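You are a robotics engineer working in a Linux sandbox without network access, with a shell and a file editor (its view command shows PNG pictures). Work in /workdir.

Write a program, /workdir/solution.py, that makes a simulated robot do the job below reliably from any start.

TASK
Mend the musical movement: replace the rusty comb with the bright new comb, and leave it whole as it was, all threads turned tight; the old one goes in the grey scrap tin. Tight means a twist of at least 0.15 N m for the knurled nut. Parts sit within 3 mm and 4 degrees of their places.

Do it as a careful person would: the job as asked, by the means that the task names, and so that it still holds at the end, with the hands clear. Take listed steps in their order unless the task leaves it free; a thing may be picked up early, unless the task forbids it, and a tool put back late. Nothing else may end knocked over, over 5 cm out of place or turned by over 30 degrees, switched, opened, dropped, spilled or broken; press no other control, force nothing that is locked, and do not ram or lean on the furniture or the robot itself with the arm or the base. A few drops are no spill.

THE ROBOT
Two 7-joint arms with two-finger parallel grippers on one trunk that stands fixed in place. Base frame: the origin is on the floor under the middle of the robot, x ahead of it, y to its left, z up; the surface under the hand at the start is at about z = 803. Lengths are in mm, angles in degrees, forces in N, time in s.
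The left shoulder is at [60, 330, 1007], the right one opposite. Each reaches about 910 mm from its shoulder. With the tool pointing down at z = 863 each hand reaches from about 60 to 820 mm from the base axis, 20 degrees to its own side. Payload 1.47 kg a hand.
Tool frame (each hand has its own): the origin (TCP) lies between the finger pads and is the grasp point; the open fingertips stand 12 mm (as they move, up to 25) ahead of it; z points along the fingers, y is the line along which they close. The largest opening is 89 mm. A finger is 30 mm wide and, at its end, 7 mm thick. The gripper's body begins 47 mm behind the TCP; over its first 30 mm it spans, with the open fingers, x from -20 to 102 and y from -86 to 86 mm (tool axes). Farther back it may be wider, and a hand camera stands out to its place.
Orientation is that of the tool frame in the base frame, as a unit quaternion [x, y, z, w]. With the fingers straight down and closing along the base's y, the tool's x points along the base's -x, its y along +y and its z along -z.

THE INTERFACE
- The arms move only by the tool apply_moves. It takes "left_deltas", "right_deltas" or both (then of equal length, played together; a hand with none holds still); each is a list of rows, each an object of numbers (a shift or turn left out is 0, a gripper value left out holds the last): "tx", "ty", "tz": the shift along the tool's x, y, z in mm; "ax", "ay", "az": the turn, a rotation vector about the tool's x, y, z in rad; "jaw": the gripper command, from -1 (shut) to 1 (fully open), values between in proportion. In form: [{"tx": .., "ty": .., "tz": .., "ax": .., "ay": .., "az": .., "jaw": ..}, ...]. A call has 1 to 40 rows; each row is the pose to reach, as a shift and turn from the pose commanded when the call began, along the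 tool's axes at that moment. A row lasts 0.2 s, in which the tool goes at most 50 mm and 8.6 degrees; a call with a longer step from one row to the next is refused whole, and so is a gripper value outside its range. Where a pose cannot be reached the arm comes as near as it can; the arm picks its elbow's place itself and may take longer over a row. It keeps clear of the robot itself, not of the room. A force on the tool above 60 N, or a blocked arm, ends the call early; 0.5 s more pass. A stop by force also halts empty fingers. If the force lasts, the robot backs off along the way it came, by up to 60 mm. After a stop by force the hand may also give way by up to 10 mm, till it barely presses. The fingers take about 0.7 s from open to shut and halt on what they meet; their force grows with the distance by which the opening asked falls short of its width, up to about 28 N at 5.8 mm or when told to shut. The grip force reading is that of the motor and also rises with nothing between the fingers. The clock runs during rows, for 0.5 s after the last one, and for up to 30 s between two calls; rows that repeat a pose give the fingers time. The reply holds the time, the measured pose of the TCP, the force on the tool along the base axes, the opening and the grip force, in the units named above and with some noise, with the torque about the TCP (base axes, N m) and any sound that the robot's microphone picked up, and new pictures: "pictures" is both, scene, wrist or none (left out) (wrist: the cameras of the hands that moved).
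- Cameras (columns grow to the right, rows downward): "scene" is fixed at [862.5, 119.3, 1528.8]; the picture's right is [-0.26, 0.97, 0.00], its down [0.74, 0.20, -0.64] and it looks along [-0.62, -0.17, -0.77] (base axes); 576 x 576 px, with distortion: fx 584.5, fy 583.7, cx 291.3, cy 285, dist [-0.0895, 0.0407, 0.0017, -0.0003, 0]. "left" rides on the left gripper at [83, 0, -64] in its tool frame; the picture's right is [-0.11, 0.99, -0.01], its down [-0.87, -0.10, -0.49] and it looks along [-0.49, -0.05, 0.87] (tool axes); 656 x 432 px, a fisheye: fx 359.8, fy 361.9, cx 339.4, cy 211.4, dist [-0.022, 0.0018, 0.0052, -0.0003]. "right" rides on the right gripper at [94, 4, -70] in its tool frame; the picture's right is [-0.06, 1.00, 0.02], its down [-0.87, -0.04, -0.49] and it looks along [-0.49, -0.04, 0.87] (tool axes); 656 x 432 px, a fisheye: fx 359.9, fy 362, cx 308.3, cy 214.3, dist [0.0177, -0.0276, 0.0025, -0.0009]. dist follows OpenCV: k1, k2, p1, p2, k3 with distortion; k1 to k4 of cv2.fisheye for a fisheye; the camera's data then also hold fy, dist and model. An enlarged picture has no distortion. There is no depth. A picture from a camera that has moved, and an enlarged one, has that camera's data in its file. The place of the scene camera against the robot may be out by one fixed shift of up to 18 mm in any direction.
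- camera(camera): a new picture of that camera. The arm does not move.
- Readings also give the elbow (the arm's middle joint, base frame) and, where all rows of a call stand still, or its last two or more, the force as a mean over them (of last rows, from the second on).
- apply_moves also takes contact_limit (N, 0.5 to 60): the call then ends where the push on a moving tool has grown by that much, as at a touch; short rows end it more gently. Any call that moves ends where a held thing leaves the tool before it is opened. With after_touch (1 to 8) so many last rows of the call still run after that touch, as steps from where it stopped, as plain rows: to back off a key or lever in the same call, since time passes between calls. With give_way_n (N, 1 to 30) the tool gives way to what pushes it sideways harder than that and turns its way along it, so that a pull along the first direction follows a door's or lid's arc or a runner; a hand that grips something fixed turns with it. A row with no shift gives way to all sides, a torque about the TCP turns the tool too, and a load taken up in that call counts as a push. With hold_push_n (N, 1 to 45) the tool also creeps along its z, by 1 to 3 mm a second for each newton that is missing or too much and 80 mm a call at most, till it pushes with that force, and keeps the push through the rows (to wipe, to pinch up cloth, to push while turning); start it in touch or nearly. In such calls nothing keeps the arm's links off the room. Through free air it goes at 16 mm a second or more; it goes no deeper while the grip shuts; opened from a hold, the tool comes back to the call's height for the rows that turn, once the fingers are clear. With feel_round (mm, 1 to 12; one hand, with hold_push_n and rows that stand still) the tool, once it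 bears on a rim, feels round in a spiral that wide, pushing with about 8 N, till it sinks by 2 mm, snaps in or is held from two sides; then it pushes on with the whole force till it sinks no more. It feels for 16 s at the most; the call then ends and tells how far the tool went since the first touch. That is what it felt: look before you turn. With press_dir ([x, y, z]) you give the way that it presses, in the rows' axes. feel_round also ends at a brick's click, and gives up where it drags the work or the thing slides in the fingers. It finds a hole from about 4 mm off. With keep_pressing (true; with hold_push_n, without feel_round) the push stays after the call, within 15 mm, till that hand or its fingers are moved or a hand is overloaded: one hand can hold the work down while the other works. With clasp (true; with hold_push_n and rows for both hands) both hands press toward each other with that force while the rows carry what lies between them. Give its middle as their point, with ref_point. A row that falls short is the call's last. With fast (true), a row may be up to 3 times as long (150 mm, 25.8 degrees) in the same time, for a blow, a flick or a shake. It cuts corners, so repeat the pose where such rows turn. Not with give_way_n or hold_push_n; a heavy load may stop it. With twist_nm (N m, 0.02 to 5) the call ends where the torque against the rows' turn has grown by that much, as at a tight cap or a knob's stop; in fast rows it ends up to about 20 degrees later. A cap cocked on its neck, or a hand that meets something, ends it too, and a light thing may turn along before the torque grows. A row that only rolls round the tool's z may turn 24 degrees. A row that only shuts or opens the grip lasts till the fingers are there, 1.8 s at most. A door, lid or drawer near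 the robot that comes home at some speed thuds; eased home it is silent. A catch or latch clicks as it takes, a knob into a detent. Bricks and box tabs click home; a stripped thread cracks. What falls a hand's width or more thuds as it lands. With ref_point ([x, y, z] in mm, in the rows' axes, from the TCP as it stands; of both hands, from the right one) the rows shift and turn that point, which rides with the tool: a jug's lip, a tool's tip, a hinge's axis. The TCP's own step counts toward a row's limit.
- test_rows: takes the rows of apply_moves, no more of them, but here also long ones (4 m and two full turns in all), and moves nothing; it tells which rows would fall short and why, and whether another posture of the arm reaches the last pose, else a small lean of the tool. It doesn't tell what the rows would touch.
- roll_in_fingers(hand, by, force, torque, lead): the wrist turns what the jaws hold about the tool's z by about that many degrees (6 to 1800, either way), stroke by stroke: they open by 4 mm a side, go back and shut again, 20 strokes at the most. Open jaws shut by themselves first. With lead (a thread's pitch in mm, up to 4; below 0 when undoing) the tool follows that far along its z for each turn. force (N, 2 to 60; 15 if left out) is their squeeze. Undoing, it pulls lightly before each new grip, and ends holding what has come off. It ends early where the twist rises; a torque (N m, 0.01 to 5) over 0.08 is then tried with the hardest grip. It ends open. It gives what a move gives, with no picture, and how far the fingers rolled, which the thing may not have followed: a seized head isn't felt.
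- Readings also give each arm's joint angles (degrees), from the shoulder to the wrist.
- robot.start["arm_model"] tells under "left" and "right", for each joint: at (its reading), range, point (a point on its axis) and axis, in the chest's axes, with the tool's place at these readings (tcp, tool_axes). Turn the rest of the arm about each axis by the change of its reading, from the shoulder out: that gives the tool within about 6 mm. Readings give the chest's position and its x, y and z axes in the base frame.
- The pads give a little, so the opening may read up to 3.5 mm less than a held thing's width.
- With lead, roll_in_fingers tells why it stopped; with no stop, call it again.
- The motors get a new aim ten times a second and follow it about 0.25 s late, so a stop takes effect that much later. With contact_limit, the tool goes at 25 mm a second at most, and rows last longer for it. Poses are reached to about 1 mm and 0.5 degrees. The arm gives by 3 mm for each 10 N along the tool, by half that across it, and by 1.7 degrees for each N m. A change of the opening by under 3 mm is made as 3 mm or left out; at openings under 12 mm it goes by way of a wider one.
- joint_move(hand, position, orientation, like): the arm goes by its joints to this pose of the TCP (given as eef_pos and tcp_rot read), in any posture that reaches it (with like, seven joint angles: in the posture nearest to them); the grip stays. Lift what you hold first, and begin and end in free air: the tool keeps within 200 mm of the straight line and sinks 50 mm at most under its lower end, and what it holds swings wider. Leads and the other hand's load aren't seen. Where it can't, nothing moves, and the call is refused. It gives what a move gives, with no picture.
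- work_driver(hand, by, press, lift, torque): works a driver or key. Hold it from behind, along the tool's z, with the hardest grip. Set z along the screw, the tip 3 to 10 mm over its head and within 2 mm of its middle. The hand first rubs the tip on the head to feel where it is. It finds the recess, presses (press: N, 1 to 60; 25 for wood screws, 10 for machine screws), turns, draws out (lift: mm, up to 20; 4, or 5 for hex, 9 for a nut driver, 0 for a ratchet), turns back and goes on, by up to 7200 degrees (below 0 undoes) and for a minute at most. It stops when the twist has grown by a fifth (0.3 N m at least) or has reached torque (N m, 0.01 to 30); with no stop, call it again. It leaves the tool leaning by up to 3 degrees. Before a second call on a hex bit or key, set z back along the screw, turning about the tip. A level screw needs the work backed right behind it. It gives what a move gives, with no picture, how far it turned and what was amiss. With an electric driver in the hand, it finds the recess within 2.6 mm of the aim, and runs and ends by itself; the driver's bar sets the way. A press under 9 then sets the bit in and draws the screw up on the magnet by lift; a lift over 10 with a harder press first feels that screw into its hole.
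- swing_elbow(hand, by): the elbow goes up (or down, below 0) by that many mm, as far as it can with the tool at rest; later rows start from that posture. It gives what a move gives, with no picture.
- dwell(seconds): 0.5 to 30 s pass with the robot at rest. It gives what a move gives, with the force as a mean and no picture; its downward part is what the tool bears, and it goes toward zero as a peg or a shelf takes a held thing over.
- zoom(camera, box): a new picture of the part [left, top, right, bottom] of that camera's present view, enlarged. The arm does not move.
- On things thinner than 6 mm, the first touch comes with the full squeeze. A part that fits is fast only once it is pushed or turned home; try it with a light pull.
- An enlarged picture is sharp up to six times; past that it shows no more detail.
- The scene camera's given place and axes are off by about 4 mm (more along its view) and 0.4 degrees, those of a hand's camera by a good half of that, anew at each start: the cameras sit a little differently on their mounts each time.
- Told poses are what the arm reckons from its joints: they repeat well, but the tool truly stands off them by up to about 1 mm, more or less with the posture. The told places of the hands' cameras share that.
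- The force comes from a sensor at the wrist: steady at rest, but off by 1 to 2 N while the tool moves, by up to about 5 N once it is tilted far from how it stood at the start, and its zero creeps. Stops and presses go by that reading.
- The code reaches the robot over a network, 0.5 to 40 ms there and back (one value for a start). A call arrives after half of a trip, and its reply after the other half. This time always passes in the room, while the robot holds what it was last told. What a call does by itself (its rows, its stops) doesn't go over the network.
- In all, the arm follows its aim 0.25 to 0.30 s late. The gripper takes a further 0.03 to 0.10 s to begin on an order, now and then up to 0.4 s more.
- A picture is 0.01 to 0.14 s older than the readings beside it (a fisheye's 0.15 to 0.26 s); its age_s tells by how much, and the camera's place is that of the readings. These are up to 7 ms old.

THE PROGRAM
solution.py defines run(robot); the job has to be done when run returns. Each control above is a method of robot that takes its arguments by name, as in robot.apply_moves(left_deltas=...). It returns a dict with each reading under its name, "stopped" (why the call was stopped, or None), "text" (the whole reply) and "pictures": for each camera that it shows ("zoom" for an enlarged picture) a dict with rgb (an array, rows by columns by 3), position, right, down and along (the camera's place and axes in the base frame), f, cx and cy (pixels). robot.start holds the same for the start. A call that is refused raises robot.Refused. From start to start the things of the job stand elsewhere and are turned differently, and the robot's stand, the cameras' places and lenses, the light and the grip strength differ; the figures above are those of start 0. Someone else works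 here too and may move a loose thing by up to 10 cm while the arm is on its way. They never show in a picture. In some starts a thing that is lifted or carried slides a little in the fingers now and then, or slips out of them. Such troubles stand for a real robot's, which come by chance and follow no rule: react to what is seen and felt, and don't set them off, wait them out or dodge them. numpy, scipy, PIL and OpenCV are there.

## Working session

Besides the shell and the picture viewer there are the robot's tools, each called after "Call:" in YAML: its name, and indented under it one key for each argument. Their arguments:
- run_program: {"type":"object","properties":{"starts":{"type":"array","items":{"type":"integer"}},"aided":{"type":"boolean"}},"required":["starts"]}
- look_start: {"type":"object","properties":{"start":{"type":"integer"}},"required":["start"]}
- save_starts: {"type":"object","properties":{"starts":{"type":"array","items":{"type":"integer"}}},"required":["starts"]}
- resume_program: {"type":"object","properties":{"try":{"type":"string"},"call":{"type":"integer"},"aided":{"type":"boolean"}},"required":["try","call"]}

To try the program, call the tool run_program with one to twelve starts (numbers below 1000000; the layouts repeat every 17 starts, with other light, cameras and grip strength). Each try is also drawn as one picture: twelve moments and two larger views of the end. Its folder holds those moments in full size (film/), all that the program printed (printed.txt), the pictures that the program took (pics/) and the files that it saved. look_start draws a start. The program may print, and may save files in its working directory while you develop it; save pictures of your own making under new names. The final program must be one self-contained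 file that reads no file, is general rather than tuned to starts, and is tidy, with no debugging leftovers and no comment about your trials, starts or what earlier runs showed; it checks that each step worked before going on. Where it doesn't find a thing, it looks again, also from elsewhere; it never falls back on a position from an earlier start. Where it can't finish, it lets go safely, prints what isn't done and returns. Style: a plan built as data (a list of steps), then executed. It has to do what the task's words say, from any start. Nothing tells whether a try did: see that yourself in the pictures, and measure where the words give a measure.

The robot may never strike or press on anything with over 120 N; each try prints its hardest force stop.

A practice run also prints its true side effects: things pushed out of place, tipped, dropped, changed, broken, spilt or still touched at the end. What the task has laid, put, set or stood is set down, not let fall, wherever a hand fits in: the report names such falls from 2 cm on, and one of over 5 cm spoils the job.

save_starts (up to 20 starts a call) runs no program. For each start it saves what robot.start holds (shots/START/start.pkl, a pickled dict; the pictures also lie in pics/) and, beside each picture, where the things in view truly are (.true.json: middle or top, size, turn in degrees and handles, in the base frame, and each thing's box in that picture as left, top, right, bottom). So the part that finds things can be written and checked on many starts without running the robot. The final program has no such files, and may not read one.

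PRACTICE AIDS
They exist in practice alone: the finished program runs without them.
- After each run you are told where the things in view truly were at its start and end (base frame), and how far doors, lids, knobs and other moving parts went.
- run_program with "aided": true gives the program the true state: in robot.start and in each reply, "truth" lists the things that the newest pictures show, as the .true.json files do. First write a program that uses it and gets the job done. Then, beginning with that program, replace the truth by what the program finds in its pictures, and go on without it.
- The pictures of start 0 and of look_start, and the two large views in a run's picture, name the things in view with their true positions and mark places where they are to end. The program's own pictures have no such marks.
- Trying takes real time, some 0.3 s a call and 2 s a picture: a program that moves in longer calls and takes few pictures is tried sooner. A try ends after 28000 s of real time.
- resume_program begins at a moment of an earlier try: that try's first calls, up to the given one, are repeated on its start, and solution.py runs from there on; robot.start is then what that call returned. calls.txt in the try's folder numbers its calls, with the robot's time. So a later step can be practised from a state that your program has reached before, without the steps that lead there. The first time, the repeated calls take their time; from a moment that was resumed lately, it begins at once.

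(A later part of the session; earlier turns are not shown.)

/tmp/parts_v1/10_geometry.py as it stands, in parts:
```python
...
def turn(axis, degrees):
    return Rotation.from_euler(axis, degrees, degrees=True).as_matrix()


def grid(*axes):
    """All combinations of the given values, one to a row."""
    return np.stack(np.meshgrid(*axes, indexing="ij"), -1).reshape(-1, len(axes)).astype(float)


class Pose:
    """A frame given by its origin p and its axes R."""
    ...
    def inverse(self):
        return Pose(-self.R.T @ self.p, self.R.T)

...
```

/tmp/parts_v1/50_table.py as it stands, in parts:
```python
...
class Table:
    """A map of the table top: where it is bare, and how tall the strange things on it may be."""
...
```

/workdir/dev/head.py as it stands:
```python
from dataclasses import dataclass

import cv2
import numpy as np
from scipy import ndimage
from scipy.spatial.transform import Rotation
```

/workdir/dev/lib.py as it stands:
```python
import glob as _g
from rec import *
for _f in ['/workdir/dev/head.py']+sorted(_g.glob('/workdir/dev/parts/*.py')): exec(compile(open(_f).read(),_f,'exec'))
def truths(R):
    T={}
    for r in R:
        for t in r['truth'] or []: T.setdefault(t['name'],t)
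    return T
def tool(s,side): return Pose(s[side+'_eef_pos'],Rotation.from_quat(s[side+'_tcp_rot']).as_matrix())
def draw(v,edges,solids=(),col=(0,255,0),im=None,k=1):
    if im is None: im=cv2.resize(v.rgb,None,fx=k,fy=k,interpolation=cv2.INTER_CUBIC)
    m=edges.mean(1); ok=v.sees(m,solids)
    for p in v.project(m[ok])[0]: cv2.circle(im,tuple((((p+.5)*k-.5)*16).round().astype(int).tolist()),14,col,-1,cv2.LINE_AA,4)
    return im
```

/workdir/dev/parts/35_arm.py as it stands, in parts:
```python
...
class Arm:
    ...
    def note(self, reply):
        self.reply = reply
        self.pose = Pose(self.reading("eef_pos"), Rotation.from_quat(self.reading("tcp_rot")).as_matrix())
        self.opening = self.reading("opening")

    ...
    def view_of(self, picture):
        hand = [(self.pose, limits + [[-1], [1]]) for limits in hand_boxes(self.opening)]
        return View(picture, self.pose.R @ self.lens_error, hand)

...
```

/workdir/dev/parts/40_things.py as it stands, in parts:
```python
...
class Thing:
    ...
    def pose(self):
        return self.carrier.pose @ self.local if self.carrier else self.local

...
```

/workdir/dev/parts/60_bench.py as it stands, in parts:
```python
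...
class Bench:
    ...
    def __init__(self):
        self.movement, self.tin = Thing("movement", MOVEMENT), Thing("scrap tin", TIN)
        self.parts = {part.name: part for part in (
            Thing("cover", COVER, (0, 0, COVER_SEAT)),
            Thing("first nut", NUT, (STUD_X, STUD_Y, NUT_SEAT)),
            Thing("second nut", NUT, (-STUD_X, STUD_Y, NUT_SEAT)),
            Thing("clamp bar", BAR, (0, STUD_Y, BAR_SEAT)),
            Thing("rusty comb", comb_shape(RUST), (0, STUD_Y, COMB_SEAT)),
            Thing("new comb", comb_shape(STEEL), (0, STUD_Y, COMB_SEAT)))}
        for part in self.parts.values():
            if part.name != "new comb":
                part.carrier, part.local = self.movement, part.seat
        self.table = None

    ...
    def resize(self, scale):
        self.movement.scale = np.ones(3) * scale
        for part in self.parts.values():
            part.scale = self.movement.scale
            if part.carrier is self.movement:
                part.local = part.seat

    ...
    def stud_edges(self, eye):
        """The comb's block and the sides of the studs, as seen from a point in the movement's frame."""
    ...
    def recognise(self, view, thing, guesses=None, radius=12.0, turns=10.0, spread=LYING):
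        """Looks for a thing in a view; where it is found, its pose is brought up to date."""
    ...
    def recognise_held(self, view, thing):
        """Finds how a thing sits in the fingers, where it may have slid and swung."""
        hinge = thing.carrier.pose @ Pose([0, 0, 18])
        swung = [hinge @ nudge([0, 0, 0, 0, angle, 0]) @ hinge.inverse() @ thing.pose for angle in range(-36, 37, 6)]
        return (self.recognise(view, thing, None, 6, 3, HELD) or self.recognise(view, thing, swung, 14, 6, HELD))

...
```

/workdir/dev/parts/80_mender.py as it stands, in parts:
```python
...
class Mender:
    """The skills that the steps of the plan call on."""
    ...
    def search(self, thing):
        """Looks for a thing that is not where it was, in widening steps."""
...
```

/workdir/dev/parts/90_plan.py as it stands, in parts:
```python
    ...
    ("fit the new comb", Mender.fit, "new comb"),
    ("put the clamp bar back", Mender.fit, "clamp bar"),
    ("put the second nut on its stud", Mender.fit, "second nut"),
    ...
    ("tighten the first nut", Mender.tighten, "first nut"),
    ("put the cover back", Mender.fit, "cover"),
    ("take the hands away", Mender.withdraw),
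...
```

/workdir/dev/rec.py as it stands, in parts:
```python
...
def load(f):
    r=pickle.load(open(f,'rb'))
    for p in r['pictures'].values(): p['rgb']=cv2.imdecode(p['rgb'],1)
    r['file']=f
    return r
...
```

```bash
cd /workdir; cat runs/017_start120/log.txt | cut -c1-150; grep -h "twist\|END" runs/017_*/log.txt | tr '\n' ';'
```

```text
0 STEP find the things on the table t 0.0 real 0 cpu 0
11   lens left [ 0.85  0.4  -2.13]
22   lens right [ 1.38  0.67 -0.56]
22   discover scrap tin True (684.6 -63.7 803.0 y-80.7 t0.0)
22   discover new comb True (598.6 -130.7 803.0 y131.2 t0.0)
22   discover movement True (619.2 107.8 802.9 y-76.4 t0.0)
22 STEP feel the height of the table t 34.4 real 74 cpu 21
27 STEP measure the movement t 71.2 real 94 cpu 21
29   measure True ['0.75', '0.75', '0.80', '0.65'] 1.0206986235090885 (619.7 105.3 802.6 y-77.8 t0.0)
29 STEP take off the cover t 75.4 real 148 cpu 34
32   see movement True 0.76 (620.5 105.4 802.6 y-77.8 t0.0) hue -0.89 
32   see cover True 0.72 (621.1 105.8 824.9 y-77.9 t0.0) hue -0.95 local (-0.3 0.7 -0.0 y-0.0 t0.0)
35   grip cover left 19.2 w 19.0 roll 4 tilt 0 stretch 550 dz 0.3
37 TROUBLE the cover slipped out of the fingers
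43   see cover True 0.66 (538.8 301.1 802.7 y-74.0 t0.0) hue -1.02 
51   grip cover left 18.8 w 19.0 roll 9 tilt 0 stretch 425 dz 0.7
54   see cover True 0.54 0.66 (570.7 306.6 815.1 y-78.5 t0.5) hue -1.16 inhand (1.3 0.3 89.3 y80.1 t0.8)
56   lower cover 1.2 (570.0 306.0 802.6 y-77.8 t0.0)
59   see cover True 0.69 (570.7 306.2 802.7 y-77.7 t0.0) hue -0.97 
59 STEP undo the first nut t 139.2 real 215 cpu 43
62   see movement True 0.86 (618.9 105.2 802.6 y-77.7 t0.0) hue -0.85 
62   see first nut True 0.95 0.95 0.91 0.29 (601.0 73.5 862.7 y-77.7 t0.0) hue -0.98 local (0.0 -0.0 1.0 y0.0 t0.0)
67   grip first nut left 23.2 w 23.0 roll -132 tilt 0 stretch 539 dz -0.5
112 STEP set the first nut aside t 230.5 real 336 cpu 44
113 TROUBLE the first nut slipped out of the fingers
119   see first nut False 0.04 0.12 0.04 0.00 (563.6 39.0 802.6 y-131.6 t0.0) hue -1.01 
121   see first nut True 0.68 (535.4 6.3 802.6 y-131.6 t0.0) hue -1.28 
124   see first nut False 0.37 0.44 (535.4 6.3 802.6 y-131.6 t0.0) hue -1.14 
126   see first nut True 0.62 (534.8 6.2 802.6 y-131.6 t0.0) hue -1.26 
129   see first nut False 0.37 0.43 (534.8 6.2 802.6 y-131.6 t0.0) hue -1.11 
131   see first nut True 0.64 (535.0 6.1 802.6 y-131.6 t0.0) hue -1.28 
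134   see first nut False 0.39 0.42 (535.0 6.1 802.6 y-131.6 t0.0) hue -1.09 
136   see first nut True 0.61 (534.9 6.0 802.6 y-131.6 t0.0) hue -1.25 
139   see first nut False 0.38 0.42 (534.9 6.0 802.6 y-131.6 t0.0) hue -1.10 
141   see first nut True 0.63 (534.7 6.1 802.6 y-131.6 t0.0) hue -1.26 
144   see first nut False 0.37 0.42 (534.7 6.1 802.6 y-131.6 t0.0) hue -1.15 
146   see first nut True 0.62 (534.9 5.9 802.6 y-131.6 t0.0) hue -1.24 
146 TROUBLE the first nut is not seen under the fingers
152   see first nut False 0.37 0.43 (534.9 5.9 802.6 y-131.6 t0.0) hue -1.12 
154   see first nut True 0.62 (535.0 6.4 802.6 y-131.6 t0.0) hue -1.27 
157   see first nut False 0.33 0.44 (535.0 6.4 802.6 y-131.6 t0.0) hue -1.13 
159   see first nut True 0.62 (534.8 6.1 802.6 y-131.6 t0.0) hue -1.25 
162   see first nut False 0.37 0.42 (534.8 6.1 802.6 y-131.6 t0.0) hue -1.10 
164   see first nut True 0.64 (535.1 5.8 802.6 y-131.6 t0.0) hue -1.25 
167   see first nut False 0.37 0.43 (535.1 5.8 802.6 y-131.6 t0.0) hue -1.13 
169   see first nut True 0.60 (534.7 6.2 802.6 y-131.6 t0.0) hue -1.29 
172   see first nut False 0.33 0.44 (534.7 6.2 802.6 y-131.6 t0.0) hue -1.12 
174   see first nut True 0.63 (535.0 6.1 802.6 y-131.6 t0.0) hue -1.29 
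177   see first nut False 0.36 0.42 (535.0 6.1 802.6 y-131.6 t0.0) hue -1.12 
179   see first nut True 0.64 (535.0 6.2 802.6 y-131.6 t0.0) hue -1.27 
179 TROUBLE the first nut is not seen under the fingers
179 STEP let go t 339.6 real 429 cpu 54
181 END t 344.6 real 431 cpu 54
181 END t 344.6 real 431 cpu 54;364   twist 0.215;472   twist 0.21250000000000002;498 END t 958.0 real 1168 cpu 67;389   twist 0.2225;470   twist 0.23500000000000001;489 END t 869.6 real 1022 cpu 67;344   twist 0.2175;425   twist 0.21;499 END t 998.7 real 1167 cpu 74;297 END t 554.6 real 677 cpu 50;385 END t 664.2 real 773 cpu 60;306   twist 0.21250000000000002;387   twist 0.225;409 END t 789.1 real 943 cpu 62;338   twist 0.2225;427   twist 0.23250000000000004;451 END t 860.2 real 1083 cpu 67;
```

```bash
cd /workdir; grep -n "measure\|lens" runs/017_start127/log.txt; sed -n '/fit the new comb/,$p' runs/017_start127/log.txt | head -24 | cut -c1-170; echo; sed -n '/put the second nut on/,$p' runs/017_start124/log.txt | head -8 | cut -c1-170;  sed -n '/put the second nut on/,$p' runs/017_start124/moves.txt | head -9 | cut -c1-260
```

```text
2:11   lens left [-1.7  -3.24 -1.72]
3:22   lens right [-0.75  1.88 -3.74]
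8:25 STEP measure the movement t 67.4 real 114 cpu 22
9:29   measure True ['0.80', '0.80', '0.80', '0.67'] 1.01160818660713 (685.2 34.9 809.1 y-156.1 t0.0)
206 STEP fit the new comb t 417.8 real 522 cpu 48
209   see new comb True 0.91 (450.0 37.2 808.8 y7.5 t0.0) hue 0.05 
213   grip new comb left 21.2 w 20.9 roll 44 tilt 0 stretch 419 dz -0.4
216   see new comb True 0.85 (664.8 59.9 890.8 y-157.9 t2.3) hue 0.05 inhand (2.0 -1.0 26.3 y0.2 t2.3)
216   see movement True 0.85 (673.8 38.2 808.7 y-157.4 t0.1) hue -1.08 
218   lower new comb 32.0 (664.5 60.4 848.1 y-157.4 t0.1)
221   see new comb True 0.89 (665.0 60.5 889.7 y-157.7 t0.5) hue 0.06 inhand (1.6 -1.2 26.0 y0.2 t2.6)
221   see movement True 0.87 (674.1 38.1 808.7 y-157.3 t0.1) hue -1.13 
223   lower new comb 32.3 (664.8 60.3 848.1 y-157.3 t0.1)
226   see new comb True 0.88 (663.9 60.3 889.7 y-157.5 t0.9) hue 0.05 inhand (1.8 -1.2 25.7 y0.2 t3.3)
226   see movement True 0.86 (674.2 38.2 808.6 y-157.3 t0.1) hue -1.11 
229   lower new comb 3.4 (663.6 59.9 848.1 y-157.3 t0.1)
232   see new comb True 0.86 (664.2 60.2 889.9 y-157.5 t1.0) hue 0.06 inhand (2.4 -1.5 25.3 y0.1 t4.0)
232   see movement True 0.85 (674.2 38.1 808.6 y-157.4 t0.1) hue -1.12 
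235   lower new comb 33.3 (666.2 60.9 848.0 y-157.4 t0.1)
238   see new comb True 0.85 (664.6 60.2 889.8 y-157.5 t1.1) hue 0.06 inhand (2.8 -1.7 24.9 y0.2 t4.7)
238   see movement True 0.86 (674.2 38.2 808.6 y-157.4 t0.1) hue -1.13 
241   lower new comb 34.0 (664.4 61.7 848.0 y-157.4 t0.1)
244   see new comb True 0.81 (664.2 60.1 889.9 y-157.5 t1.1) hue 0.06 inhand (3.3 -1.7 24.4 y0.2 t5.4)
244   see movement True 0.87 (674.1 38.4 808.6 y-157.4 t0.1) hue -1.11 
246   lower new comb 34.5 (665.3 59.3 848.0 y-157.4 t0.1)
249   see new comb True 0.75 (663.8 60.2 890.5 y-157.3 t1.1) hue 0.06 inhand (3.9 -1.9 23.5 y0.2 t6.4)
249   see movement True 0.85 (674.0 38.2 808.5 y-157.4 t0.1) hue -1.15 
251   lower new comb 35.5 (662.3 59.4 848.0 y-157.4 t0.1)

270 STEP put the second nut on its stud t 507.2 real 646 cpu 50
275   see second nut True 0.85 (498.7 -53.7 808.0 y45.6 t0.0) hue -1.32 
278 TROUBLE the fingers met something on their way to the second nut
284   see second nut True 0.85 (498.9 -53.9 808.0 y45.6 t0.0) hue -1.32 
286 TROUBLE the fingers met something on their way to the second nut
292   see second nut True 0.86 (498.7 -53.7 808.0 y45.6 t0.0) hue -1.31 
295 TROUBLE the fingers met something on their way to the second nut
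295 STEP let go t 548.6 real 673 cpu 50
# put the second nut on its stud
271 right t 509.5 real 647 rows 5 {} p [596.3, 23.3, 993.6] F [0.2, -0.2, 0.0] M [0.02, 0.01, 0.0] open 26.9 J [23.9, 36.8, 15.8, 62.2, -9.5, 81.8, -7.9]  
272 right t 513.7 real 649 rows 18 {} p [299.2, -419.6, 1153.8] F [0.2, -0.1, 0.0] M [0.01, 0.01, 0.0] open 26.9 J [-0.9, -40.6, -10.8, 119.7, -7.2, 100.3, -89.7]  
273 left t 514.4 real 649 rows 1 {} p [299.7, 419.2, 1153.6] F [0.0, -0.8, -0.3] M [0.11, 0.02, 0.0] open 34.1 J [6.7, -41.5, -14.7, 119.4, -10.0, 101.1, -86.0]  
274 left t 521.7 real 653 rows 34 {} p [496.0, -54.8, 862.0] F [-0.4, -0.7, -0.1] M [0.11, -0.05, -0.01] open 34.1 J [27.6, 28.5, 16.4, 97.3, -9.2, 55.9, 12.7]  
276 left t 522.9 real 655 rows 3 {} p [495.9, -54.8, 862.0] F [-0.1, -0.9, -0.4] M [0.13, 0.0, -0.01] open 34.1 J [27.6, 28.5, 16.4, 97.3, -9.2, 55.9, 12.7]  
277 left t 523.8 real 655 rows 2 {} p [499.1, -53.8, 863.2] F [-0.4, -0.7, -0.2] M [0.1, -0.05, -0.01] open 34.1 J [27.4, 28.8, 16.3, 96.7, -9.2, 56.2, 12.4]  
278 left t 526.6 real 657 rows 15 {'contact_limit': 4} p [499.0, -54.1, 845.7] F [-0.4, -0.4, 0.3] M [0.11, -0.03, -0.01] open 34.1 J [27.7, 30.2, 16.0, 97.6, -9.8, 54.0, 12.8] stopped in row 12 (left hand): the force on the tool changed by as much as was aske
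279 left t 527.3 real 658 rows 1 {} p [499.0, -54.2, 845.7] F [0.1, -0.7, 0.1] M [0.14, 0.02, -0.01] open 34.1 J [27.7, 30.2, 16.0, 97.6, -9.7, 54.0, 12.7]  
```

```bash
cd /workdir/dev; cat rec.py | head -30; cat > st.py <<'E'
from lib import *
import json
np.set_printoptions(suppress=True,linewidth=200,precision=2)
class Rb: start=pickle.load(open('/workdir/shots/0/start.pkl','rb'))
def state(run,n):
    """mender and view as they were at picture n"""
    r=load(f'/workdir/runs/{run}/rec/{n:03d}.pkl'); m=Mender(Rb); b=m.bench; s=r['state']
    for a in m.arms: a.note(r['last']); a.aim=a.pose
    arm=[a for a in m.arms if a.side==s['side']][0]; arm.lens_error=s['lens_error']
    by={t.name:t for t in (b.movement,b.tin,*b.parts.values())}; by.update({a.side:a for a in m.arms})
    for k,(p,R,sc,c) in s['things'].items():
        t=by[k]; t.local=Pose(p,R); t.scale=sc; t.carrier=by.get(c)
        if c in('left','right'): t.carrier.held=t
    t=Table.__new__(Table); t.z=s['z']
    if t.z:
        t.points=grid(*[t.CORNER[k]+t.CELL*np.arange(t.CELLS[k]) for k in (0,1)],[t.z]).reshape(*t.CELLS,3)
        for k,v in pickle.load(open(f'/workdir/runs/{run}/table.pkl','rb')).items(): setattr(t,k,v if k=='bare' else v.astype(float))
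        b.table=t
    v=arm.view_of(list(r['pictures'].values())[0]); v.truth=r['truth']
    return m,arm,v
def overlay(m,v,names=None,k=1):
    im=None
    for t in m.bench.things:
        if names is None or t.name in names: im=draw(v,t.pose(t.edges),im=im,k=k)
    return im
def save(ims,cols=3,h=480):
    ims=[cv2.resize(i,(int(i.shape[1]*h/i.shape[0]),h),interpolation=cv2.INTER_AREA) for i in ims]
    rows=[np.hstack(ims[i:i+cols]) for i in range(0,len(ims),cols)]; W=max(r.shape[1] for r in rows)
    cv2.imwrite('/workdir/dev/v.png',np.vstack([np.pad(r,((0,0),(0,W-r.shape[1]),(0,0))) for r in rows])[...,::-1])
def tr(v,name): return [(t['centre'],t['yaw'],t['tilt']) for t in v.truth or [] if name in t['name'] and 'centre' in t]
E
python3 - <<'E'
from st import *
ims=[]
for n in (216,226,249):
    m,a,v=state('017_start127',n); b=m.bench; c=a.held
    b.recognise_held(v,c); b.recognise(v,b.movement)
    print(n,c.local.p,Rotation.from_matrix(turn('x',180)@c.local.R).as_rotvec(degrees=True),c.pose([0,10.1,5.6]),tr(v,'new comb'),b.movement.pose.p,tr(v,'movement'),a.opening)
    ims.append(draw(v,b.movement.pose(b.stud_edges(b.movement.pose.inverse()(v.pose.p))),im=overlay(m,v,['new comb','movement']),col=(255,0,0)))
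save(ims[::2],2,600)
E
sed -n '/fit the new/,+22p' ../runs/017_start127/moves.txt | sed 's/J \[.*\]//; s/real [0-9]*//' | cut -c1-150
```

```text
import pickle,glob,cv2,numpy as np,sys
def load(f):
    r=pickle.load(open(f,'rb'))
    for p in r['pictures'].values(): p['rgb']=cv2.imdecode(p['rgb'],1)
    r['file']=f
    return r
def recs(d): return [load(f) for f in sorted(glob.glob(d+'/rec/*.pkl'))]
def sheet(out,ims,cols,size,names=None):
    o=[]
    for i,im in enumerate(ims):
        if im.ndim==2: im=np.dstack([im]*3)
        k=size/max(im.shape[:2]); im=cv2.resize(np.ascontiguousarray(im[...,::-1]).astype('u1'),None,fx=k,fy=k,interpolation=cv2.INTER_AREA if k<1 else cv2.INTER_CUBIC)
        if names: cv2.putText(im,str(names[i]),(3,14),0,0.45,(0,255,255),1)
        o.append(im)
    H=max(i.shape[0] for i in o);W=max(i.shape[1] for i in o)
    o=[cv2.copyMakeBorder(i,0,H-i.shape[0],0,W-i.shape[1],0) for i in o]
    while len(o)%cols: o.append(np.zeros_like(o[0]))
    cv2.imwrite(out,np.vstack([np.hstack(o[r:r+cols]) for r in range(0,len(o),cols)]))
if __name__=='__main__':
    ims=[];names=[]
    for r in recs(sys.argv[1]):
        for c,p in r['pictures'].items():
            if len(sys.argv)>4 and not any(t in r['tag'] for t in sys.argv[4:]): continue
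            ims.append(p['rgb']);names.append(r['file'][-7:-4]+' '+c+' '+r['tag'])
    sheet('dev/v.png',ims,int(sys.argv[2]),int(sys.argv[3]),names)
216 [ 2.   -1.04 26.31] [ 1.88 -1.29 -0.21] [668.6   50.82 896.74] [([671.0, 53.0, 894.0], -158.0, 0)] [673.8   38.15 808.68] [([674.0, 39.0, 842.0], -157.0, 0)] 21.2
226 [ 1.85 -1.22 25.74] [ 2.94 -1.52 -0.16] [667.73  51.1  895.45] [([670.0, 53.0, 892.0], -157.0, 2)] [674.19  38.25 808.65] [([674.0, 39.0, 842.0], -157.0, 0)] 21.2
249 [ 3.92 -1.89 23.47] [ 5.61 -3.08 -0.02] [667.67  51.   896.27] [([671.0, 55.0, 890.0], -157.0, 5)] [674.04  38.19 808.52] [([674.0, 39.0, 842.0], -157.0, 0)] 21.2
# fit the new comb
207 left t 418.7  rows 1 {} p [508.3, -65.5, 866.1] F [0.5, -0.2, -0.5] M [0.04, 0.08, 0.0] open 31.6   
208 left t 421.7  rows 12 {} p [450.7, 37.4, 857.1] F [0.2, -0.5, -0.9] M [0.09, 0.03, 0.01] open 31.6   
210 left t 423.0  rows 3 {} p [450.7, 37.3, 857.1] F [0.3, -0.5, -0.9] M [0.09, 0.04, 0.0] open 31.6   
211 left t 425.8  rows 11 {'contact_limit': 4} p [450.5, 38.0, 837.1] F [0.2, 0.0, -0.3] M [0.01, 0.03, 0.01] open 31.6   
212 left t 426.7  rows 2 {} p [450.0, 37.0, 837.3] F [0.3, -0.4, -0.6] M [0.07, 0.05, 0.01] open 31.6   
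213 left t 427.7  rows 1 {} p [450.0, 36.9, 836.3] F [0.4, -0.7, -0.4] M [0.11, 0.02, 0.0] open 21.2   
214 left t 428.6  rows 2 {'contact_limit': 7} p [450.4, 37.1, 841.9] F [0.5, -0.6, -2.4] M [0.09, 0.07, 0.0] open 21.2   
215 left t 435.2  rows 30 {} p [666.1, 61.7, 917.1] F [0.0, -0.4, -2.2] M [0.07, 0.01, 0.01] open 21.2   
217 left t 436.9  rows 3 {} p [666.0, 61.2, 917.2] F [0.3, -0.9, -2.0] M [0.15, 0.04, 0.01] open 21.2   
218 left t 439.0  rows 24 {'contact_limit': 3} p [666.3, 61.1, 906.5] F [0.6, -0.7, -0.2] M [0.08, 0.1, 0.02] open 21.2  stopped in row 8 (left hand):
219 left t 439.8  rows 1 {'contact_limit': 7} p [666.0, 61.3, 908.2] F [0.1, -0.5, -2.2] M [0.1, 0.02, 0.0] open 21.2   
220 left t 441.9  rows 8 {} p [665.8, 61.2, 915.7] F [0.0, -0.3, -2.2] M [0.06, 0.0, 0.0] open 21.2   
222 left t 443.6  rows 3 {} p [665.8, 61.2, 915.7] F [0.1, -0.3, -2.1] M [0.07, 0.03, 0.0] open 21.2   
223 left t 445.7  rows 24 {'contact_limit': 3} p [665.7, 60.7, 906.4] F [0.5, -0.9, -0.4] M [0.12, 0.09, 0.01] open 21.2  stopped in row 8 (left hand)
224 left t 446.4  rows 1 {'contact_limit': 7} p [665.0, 61.3, 908.4] F [-0.1, -0.4, -2.0] M [0.09, -0.01, 0.01] open 21.2   
225 left t 448.6  rows 8 {} p [665.0, 61.1, 915.5] F [0.0, -0.8, -2.0] M [0.14, 0.0, 0.0] open 21.2   
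227 left t 450.2  rows 3 {} p [663.7, 60.4, 915.6] F [0.5, -0.6, -2.0] M [0.11, 0.09, 0.0] open 21.2   
228 left t 451.2  rows 2 {} p [664.7, 60.0, 915.3] F [0.4, -0.3, -2.1] M [0.07, 0.07, 0.01] open 21.2   
229 left t 456.2  rows 24 {'contact_limit': 3} p [664.6, 60.2, 877.3] F [0.4, -1.0, -0.1] M [0.11, 0.09, 0.01] open 21.2  stopped in row 22 (left hand
230 left t 458.7  rows 10 {'contact_limit': 7} p [664.5, 60.5, 908.0] F [0.2, -0.7, -2.0] M [0.13, 0.03, 0.0] open 21.2   
231 left t 460.9  rows 8 {} p [665.7, 61.2, 915.3] F [0.4, -0.6, -2.3] M [0.11, 0.06, 0.0] open 21.2   
233 left t 462.5  rows 3 {} p [667.5, 61.9, 914.8] F [0.0, -0.5, -2.0] M [0.11, 0.02, 0.0] open 21.2   
```

View /workdir/dev/v.png

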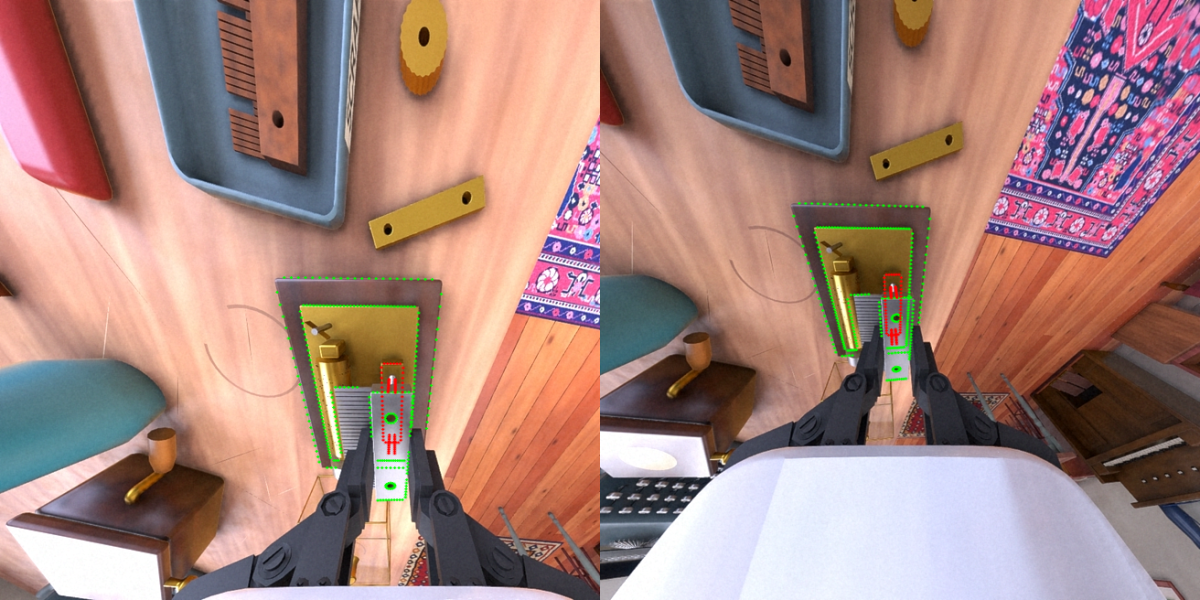

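```bash
cd /workdir/dev; python3 - <<'E'
from st import *
import re
ims=[]
for run,n,name in (('017_start120',124,'first nut'),('017_start124',275,'second nut')):
    m,a,v=state(run,n); b=m.bench; print(v.rgb.shape,v.picture['f'],[t for t in v.truth if 'nut' in t['name']])
    ims.append(overlay(m,v,[name]))
save(ims,2,560)
for d in sorted(glob.glob('../runs/017_*')):
    L=open(d+'/log.txt').read(); s=re.search(r"measure True \[.*\] (\S+) \(\S+ \S+ (\S+)",L); T=truths([load(d+'/rec/000.pkl'),load(d+'/rec/005.pkl'),load(d+'/rec/016.pkl')])
    print(d[-3:],s[1][:6],s[2],T['musical movement']['size'],T['musical movement']['foot_top_z'],T['clear dust cover']['size'],T['bright new comb']['size'],' '.join(a[-3:]+':'+h for a,h in re.findall(r'lower (.*?) (\S+) \(',L))[:330])
E
```

```text
(656, 656, 3) 962.2 [{'name': 'knurled nut', 'centre': [591.0, 128.0, 867.0], 'size': [23.0, 23.0, 14.0], 'yaw': -78.0, 'tilt': 0, 'foot_top_z': [860.0, 874.0]}, {'name': 'knurled nut', 'centre': [536.0, 7.0, 807.0], 'size': [23.0, 23.0, 14.0], 'yaw': 162.0, 'tilt': 180, 'foot_top_z': [801.0, 814.0]}, {'name': 'walnut music box', 'centre': [793.0, 279.0, 836.0], 'size': [159.0, 103.0, 70.0], 'yaw': -25.0, 'tilt': 0, 'foot_top_z': [801.0, 871.0]}]
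(656, 656, 3) 1155.2 [{'name': 'knurled nut', 'centre': [498.0, -53.0, 813.0], 'size': [23.0, 23.0, 14.0], 'yaw': 159.0, 'tilt': 0, 'foot_top_z': [806.0, 820.0]}, {'name': 'knurled nut', 'centre': [400.0, -60.0, 813.0], 'size': [23.0, 23.0, 14.0], 'yaw': -171.0, 'tilt': 0, 'foot_top_z': [806.0, 820.0]}]
120 1.0206 802.6 [191.0, 121.0, 70.0] [801.0, 871.0] [165.0, 97.0, 84.0] [86.0, 42.0, 12.0] ver:1.2
121 0.9720 807.7 [182.0, 115.0, 67.0] [806.0, 873.0] [157.0, 92.0, 80.0] [82.0, 40.0, 11.0] ver:0.7 nut:0.4 nut:-0.8 bar:-1.5 omb:0.2 omb:0.2 bar:0.8 nut:8.2 nut:10.8 nut:6.0 nut:11.3 nut:11.5 nut:6.4 ver:1.7
122 1.0021 801.0 [188.0, 119.0, 69.0] [799.0, 868.0] [162.0, 95.0, 82.0] [84.0, 41.0, 11.0] ver:-0.2 nut:-0.4 nut:0.3 bar:-1.1 omb:-0.3 omb:0.0 bar:20.9 bar:21.0 bar:2.8 bar:20.7 bar:20.2 bar:19.0 bar:19.3 bar:18.7 bar:0.4 nut:4.7 nut:4.7 ver:0.9
123 1.0306 795.0 [193.0, 122.0, 71.0] [795.0, 866.0] [166.0, 97.0, 85.0] [87.0, 42.0, 12.0] ver:0.4 nut:0.1 nut:-0.0 bar:-0.8 omb:1.6 omb:0.5 bar:0.5 nut:5.3 nut:5.5 ver:4.5 ver:3.4 ver:2.4 ver:2.7 ver:4.5 ver:2.2 ver:5.9 ver:4.3 ver:1.3
124 1.0163 807.9 [190.0, 120.0, 70.0] [806.0, 876.0] [164.0, 96.0, 83.0] [85.0, 42.0, 12.0] ver:0.5 nut:-0.1 nut:-0.2 bar:-1.5 omb:1.5 omb:0.9 bar:-0.4
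127 1.0116 809.1 [189.0, 120.0, 69.0] [807.0, 877.0] [163.0, 96.0, 83.0] [85.0, 41.0, 12.0] ver:0.5 nut:-0.1 nut:-0.7 bar:-0.6 omb:0.2 omb:32.0 omb:32.3 omb:3.4 omb:33.3 omb:34.0 omb:34.5 omb:35.5 omb:34.0 omb:35.2 omb:34.0 omb:4.4 omb:34.9 omb:34.1 omb:32.7 omb:17.6 omb:35.7 omb:36.4 omb:34.7 omb:33.4 omb:32.6 omb:32.5 omb:33.2 omb:5.6 omb:35.7 omb:6.1
132 1.0437 803.3 [195.0, 124.0, 72.0] [801.0, 873.0] [168.0, 99.0, 86.0] [88.0, 43.0, 12.0] ver:-0.0 nut:0.2 nut:-0.0 bar:-0.7 omb:0.5 omb:0.3 bar:0.2 nut:4.8 nut:4.5 ver:1.1
135 1.0205 810.2 [191.0, 121.0, 70.0] [809.0, 879.0] [165.0, 96.0, 84.0] [86.0, 42.0, 12.0] ver:1.0 nut:0.0 nut:-0.5 bar:-1.3 omb:0.8 omb:24.4 omb:-0.2 bar:0.2 nut:5.0 nut:5.2 ver:0.5
```

View /workdir/dev/v.png

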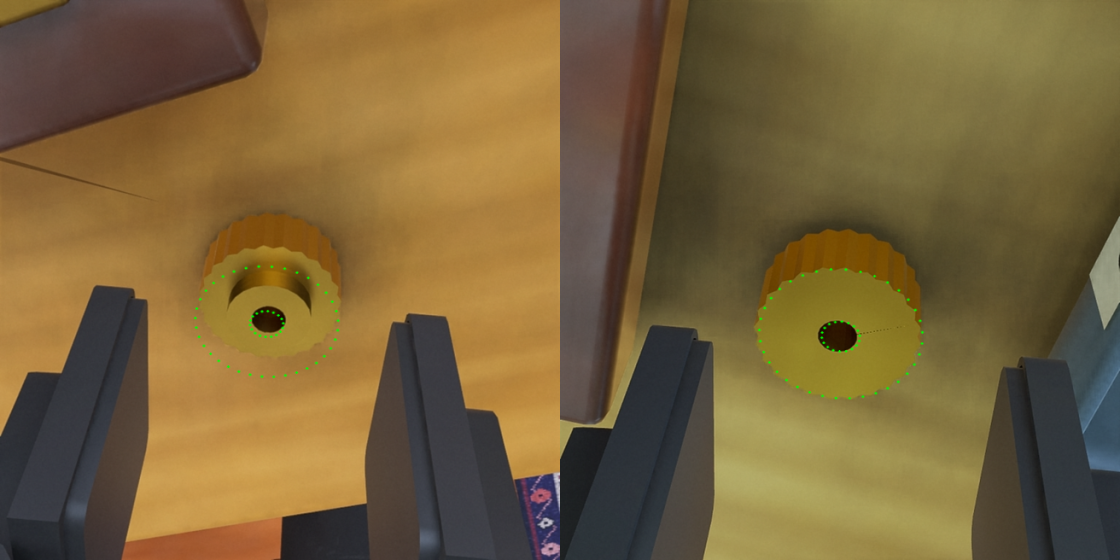

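```bash
cd /workdir/dev
python3 - <<'E'
from st import *
import re
for run,pat,name in (('017_start123','put the cover back','cover'),('017_start122','put the clamp bar back','clamp bar'),('017_start121','on its stud','nut')):
    L=open(f'../runs/{run}/log.txt').read().split('\n'); k=0
    for f in sorted(glob.glob(f'../runs/{run}/rec/*.pkl')):
        r=pickle.load(open(f,'rb'))
        if pat in r['tag'] and k<7:
            k+=1; n=int(f[-7:-4]); p=list(r['pictures'].values())[0]
            print(n,'f',round(p['f']),[(t['centre'][:2],t['foot_top_z'][0],t['yaw'],t['tilt']) for t in r['truth'] if (name in t['name'] or 'movement' in t['name']) and 'walnut' not in t['name']])
            for l in L:
                if l.startswith(f'{n} ') and 'see' in l: print('    ',re.sub('hue \S+','',l[8:]))
E
```

```text
431 f 314 [([780.0, -290.0], 795.0, 152.0, 0), ([584.0, -213.0], 795.0, 153.0, 0)]
     e cover True 0.65 (779.5 -289.2 795.2 y152.4 t0.0)  
438 f 247 [([583.0, -215.0], 872.0, 150.0, 1), ([584.0, -213.0], 795.0, 153.0, 0)]
     e cover True 0.69 (583.0 -212.8 877.8 y150.0 t0.7)  inhand (-23.4 -1.7 92.1 y-135.3 t14.5)
     e movement True 0.84 (583.4 -212.5 795.1 y153.3 t0.2)  
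449 f 248 [([584.0, -215.0], 875.0, 153.0, 0), ([584.0, -213.0], 795.0, 153.0, 0)]
     e cover True 0.70 (583.8 -212.8 878.6 y153.4 t0.2)  inhand (-22.8 -1.1 93.7 y-135.1 t14.2)
     e movement True 0.86 (583.6 -212.4 795.1 y153.3 t0.2)  
454 f 251 [([584.0, -215.0], 877.0, 153.0, 0), ([584.0, -213.0], 795.0, 153.0, 0)]
     e cover True 0.74 (583.0 -214.3 880.1 y153.5 t0.6)  inhand (-23.8 -0.1 94.1 y-134.9 t14.7)
     e movement True 0.85 (583.2 -212.9 795.2 y153.4 t0.2)  
462 f 252 [([584.0, -214.0], 877.0, 154.0, 1), ([584.0, -213.0], 795.0, 153.0, 0)]
     e cover True 0.73 (583.8 -213.3 880.3 y154.0 t0.6)  inhand (-23.7 0.4 94.4 y-135.0 t14.9)
     e movement True 0.82 (583.6 -212.6 795.3 y153.2 t0.2)  
467 f 252 [([583.0, -214.0], 877.0, 153.0, 1), ([584.0, -213.0], 795.0, 153.0, 0)]
     e cover True 0.76 (582.9 -213.1 880.3 y153.3 t0.4)  inhand (-23.4 0.1 94.6 y-134.9 t14.9)
     e movement True 0.83 (583.5 -212.5 795.3 y153.3 t0.2)  
472 f 252 [([584.0, -215.0], 878.0, 153.0, 1), ([584.0, -213.0], 795.0, 153.0, 0)]
     e cover True 0.73 (584.0 -213.0 880.5 y153.6 t1.0)  inhand (-23.5 -0.2 95.2 y-134.6 t15.5)
     e movement True 0.84 (583.5 -212.6 795.4 y153.4 t0.3)  
221 f 859 [([702.0, -167.0], 799.0, 138.0, 0), ([557.0, -164.0], 799.0, -173.0, 0)]
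     e clamp bar True 0.87 (702.5 -167.7 800.6 y138.3 t0.0)  
228 f 308 [([553.0, -140.0], 876.0, -173.0, 0), ([557.0, -164.0], 799.0, -173.0, 0)]
     e clamp bar True 0.76 (556.5 -139.4 879.6 y-172.5 t1.5)  inhand (2.4 0.2 25.0 y179.1 t1.4)
     e movement True 0.91 (558.3 -163.7 800.4 y-173.1 t0.0)  
239 f 302 [([552.0, -141.0], 877.0, -174.0, 1), ([557.0, -164.0], 799.0, -173.0, 0)]
     e clamp bar True 0.86 (555.0 -140.0 880.5 y-173.6 t0.4)  inhand (1.9 -0.5 25.0 y179.5 t1.5)
     e movement True 0.92 (557.9 -163.3 800.4 y-173.1 t0.0)  
244 f 301 [([552.0, -141.0], 876.0, -174.0, 1), ([557.0, -164.0], 799.0, -173.0, 0)]
     e clamp bar True 0.87 (554.6 -140.1 880.0 y-173.3 t0.4)  inhand (2.1 -0.4 25.0 y179.2 t1.5)
     e movement True 0.89 (557.9 -163.3 800.4 y-173.1 t0.0)  
253 f 302 [([552.0, -141.0], 877.0, -174.0, 1), ([557.0, -164.0], 799.0, -173.0, 0)]
     e clamp bar True 0.83 (554.9 -139.7 880.3 y-173.8 t0.5)  inhand (2.0 -0.6 25.1 y179.6 t1.6)
     e movement True 0.90 (557.8 -163.3 800.4 y-173.1 t0.0)  
258 f 300 [([551.0, -141.0], 877.0, -174.0, 1), ([557.0, -164.0], 799.0, -173.0, 0)]
     e clamp bar True 0.79 (553.8 -140.7 880.7 y-174.1 t0.3)  inhand (2.0 0.1 25.2 y-179.5 t1.4)
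     e movement True 0.88 (558.0 -163.4 800.5 y-173.1 t0.0)  
269 f 301 [([552.0, -140.0], 877.0, -173.0, 1), ([557.0, -164.0], 799.0, -173.0, 0)]
     e clamp bar True 0.84 (554.3 -139.5 879.5 y-172.2 t0.0)  inhand (1.4 -0.1 25.7 y179.3 t1.2)
     e movement True 0.90 (557.9 -163.5 800.5 y-173.1 t0.0)  
267 f 970 [([336.0, 23.0], 806.0, -95.0, 0), ([401.0, 35.0], 806.0, 83.0, 0), ([540.0, -53.0], 806.0, -179.0, 0)]
     e second nut True 0.70 (336.8 22.5 807.7 y97.6 t0.0)  
273 f 287 [([564.0, -29.0], 884.0, -87.0, 0), ([401.0, 35.0], 806.0, 83.0, 0), ([540.0, -53.0], 806.0, -179.0, 0)]
     e second nut True 0.85 (566.4 -29.8 885.2 y105.9 t0.4)  inhand (1.1 0.3 26.3 y-140.0 t0.5)
     e movement True 0.85 (541.0 -52.8 806.8 y-178.8 t0.2)  
278 f 288 [([564.0, -28.0], 886.0, -87.0, 0), ([401.0, 35.0], 806.0, 83.0, 0), ([539.0, -52.0], 806.0, -178.0, 0)]
     e second nut True 0.84 (566.0 -28.9 887.2 y106.0 t0.7)  inhand (1.4 0.7 26.4 y-140.0 t1.6)
     e movement True 0.85 (540.2 -51.9 806.6 y-178.2 t0.1)  
285 f 284 [([563.0, -27.0], 883.0, -86.0, 1), ([401.0, 35.0], 806.0, 83.0, 0), ([539.0, -52.0], 806.0, -178.0, 0)]
     e second nut True 0.86 (564.8 -27.1 884.8 y106.7 t0.3)  inhand (0.8 0.2 26.3 y-140.0 t1.5)
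     e movement True 0.85 (540.2 -51.7 806.5 y-178.2 t0.1)  
292 f 299 [([565.0, -28.0], 868.0, -86.0, 0), ([401.0, 35.0], 806.0, 83.0, 0), ([539.0, -52.0], 806.0, -178.0, 0)]
     e movement True 0.76 (540.3 -51.4 806.5 y-178.0 t0.1)  
     e second nut True 0.22 0.23 0.74 0.74 (565.5 -27.4 868.2 y-178.0 t0.1)  local (0.0 -0.0 5.5 y-0.0 t0.0)
372 f 1163 [([565.0, -28.0], 862.0, 152.0, 0), ([401.0, 35.0], 806.0, 83.0, 0), ([539.0, -52.0], 806.0, -178.0, 0)]
     e first nut True 0.71 (401.7 34.3 807.7 y61.3 t0.0)  
379 f 223 [([565.0, -28.0], 862.0, 152.0, 0), ([511.0, -29.0], 884.0, 83.0, 0), ([539.0, -52.0], 806.0, -178.0, 0)]
     e first nut True 0.86 (513.2 -30.0 885.5 y61.3 t0.5)  inhand (1.1 0.1 26.8 y-100.0 t0.7)
     e movement True 0.84 (539.9 -51.7 806.6 y-178.1 t0.0)  <stdin>:11: SyntaxWarning: invalid escape sequence '\S'
```

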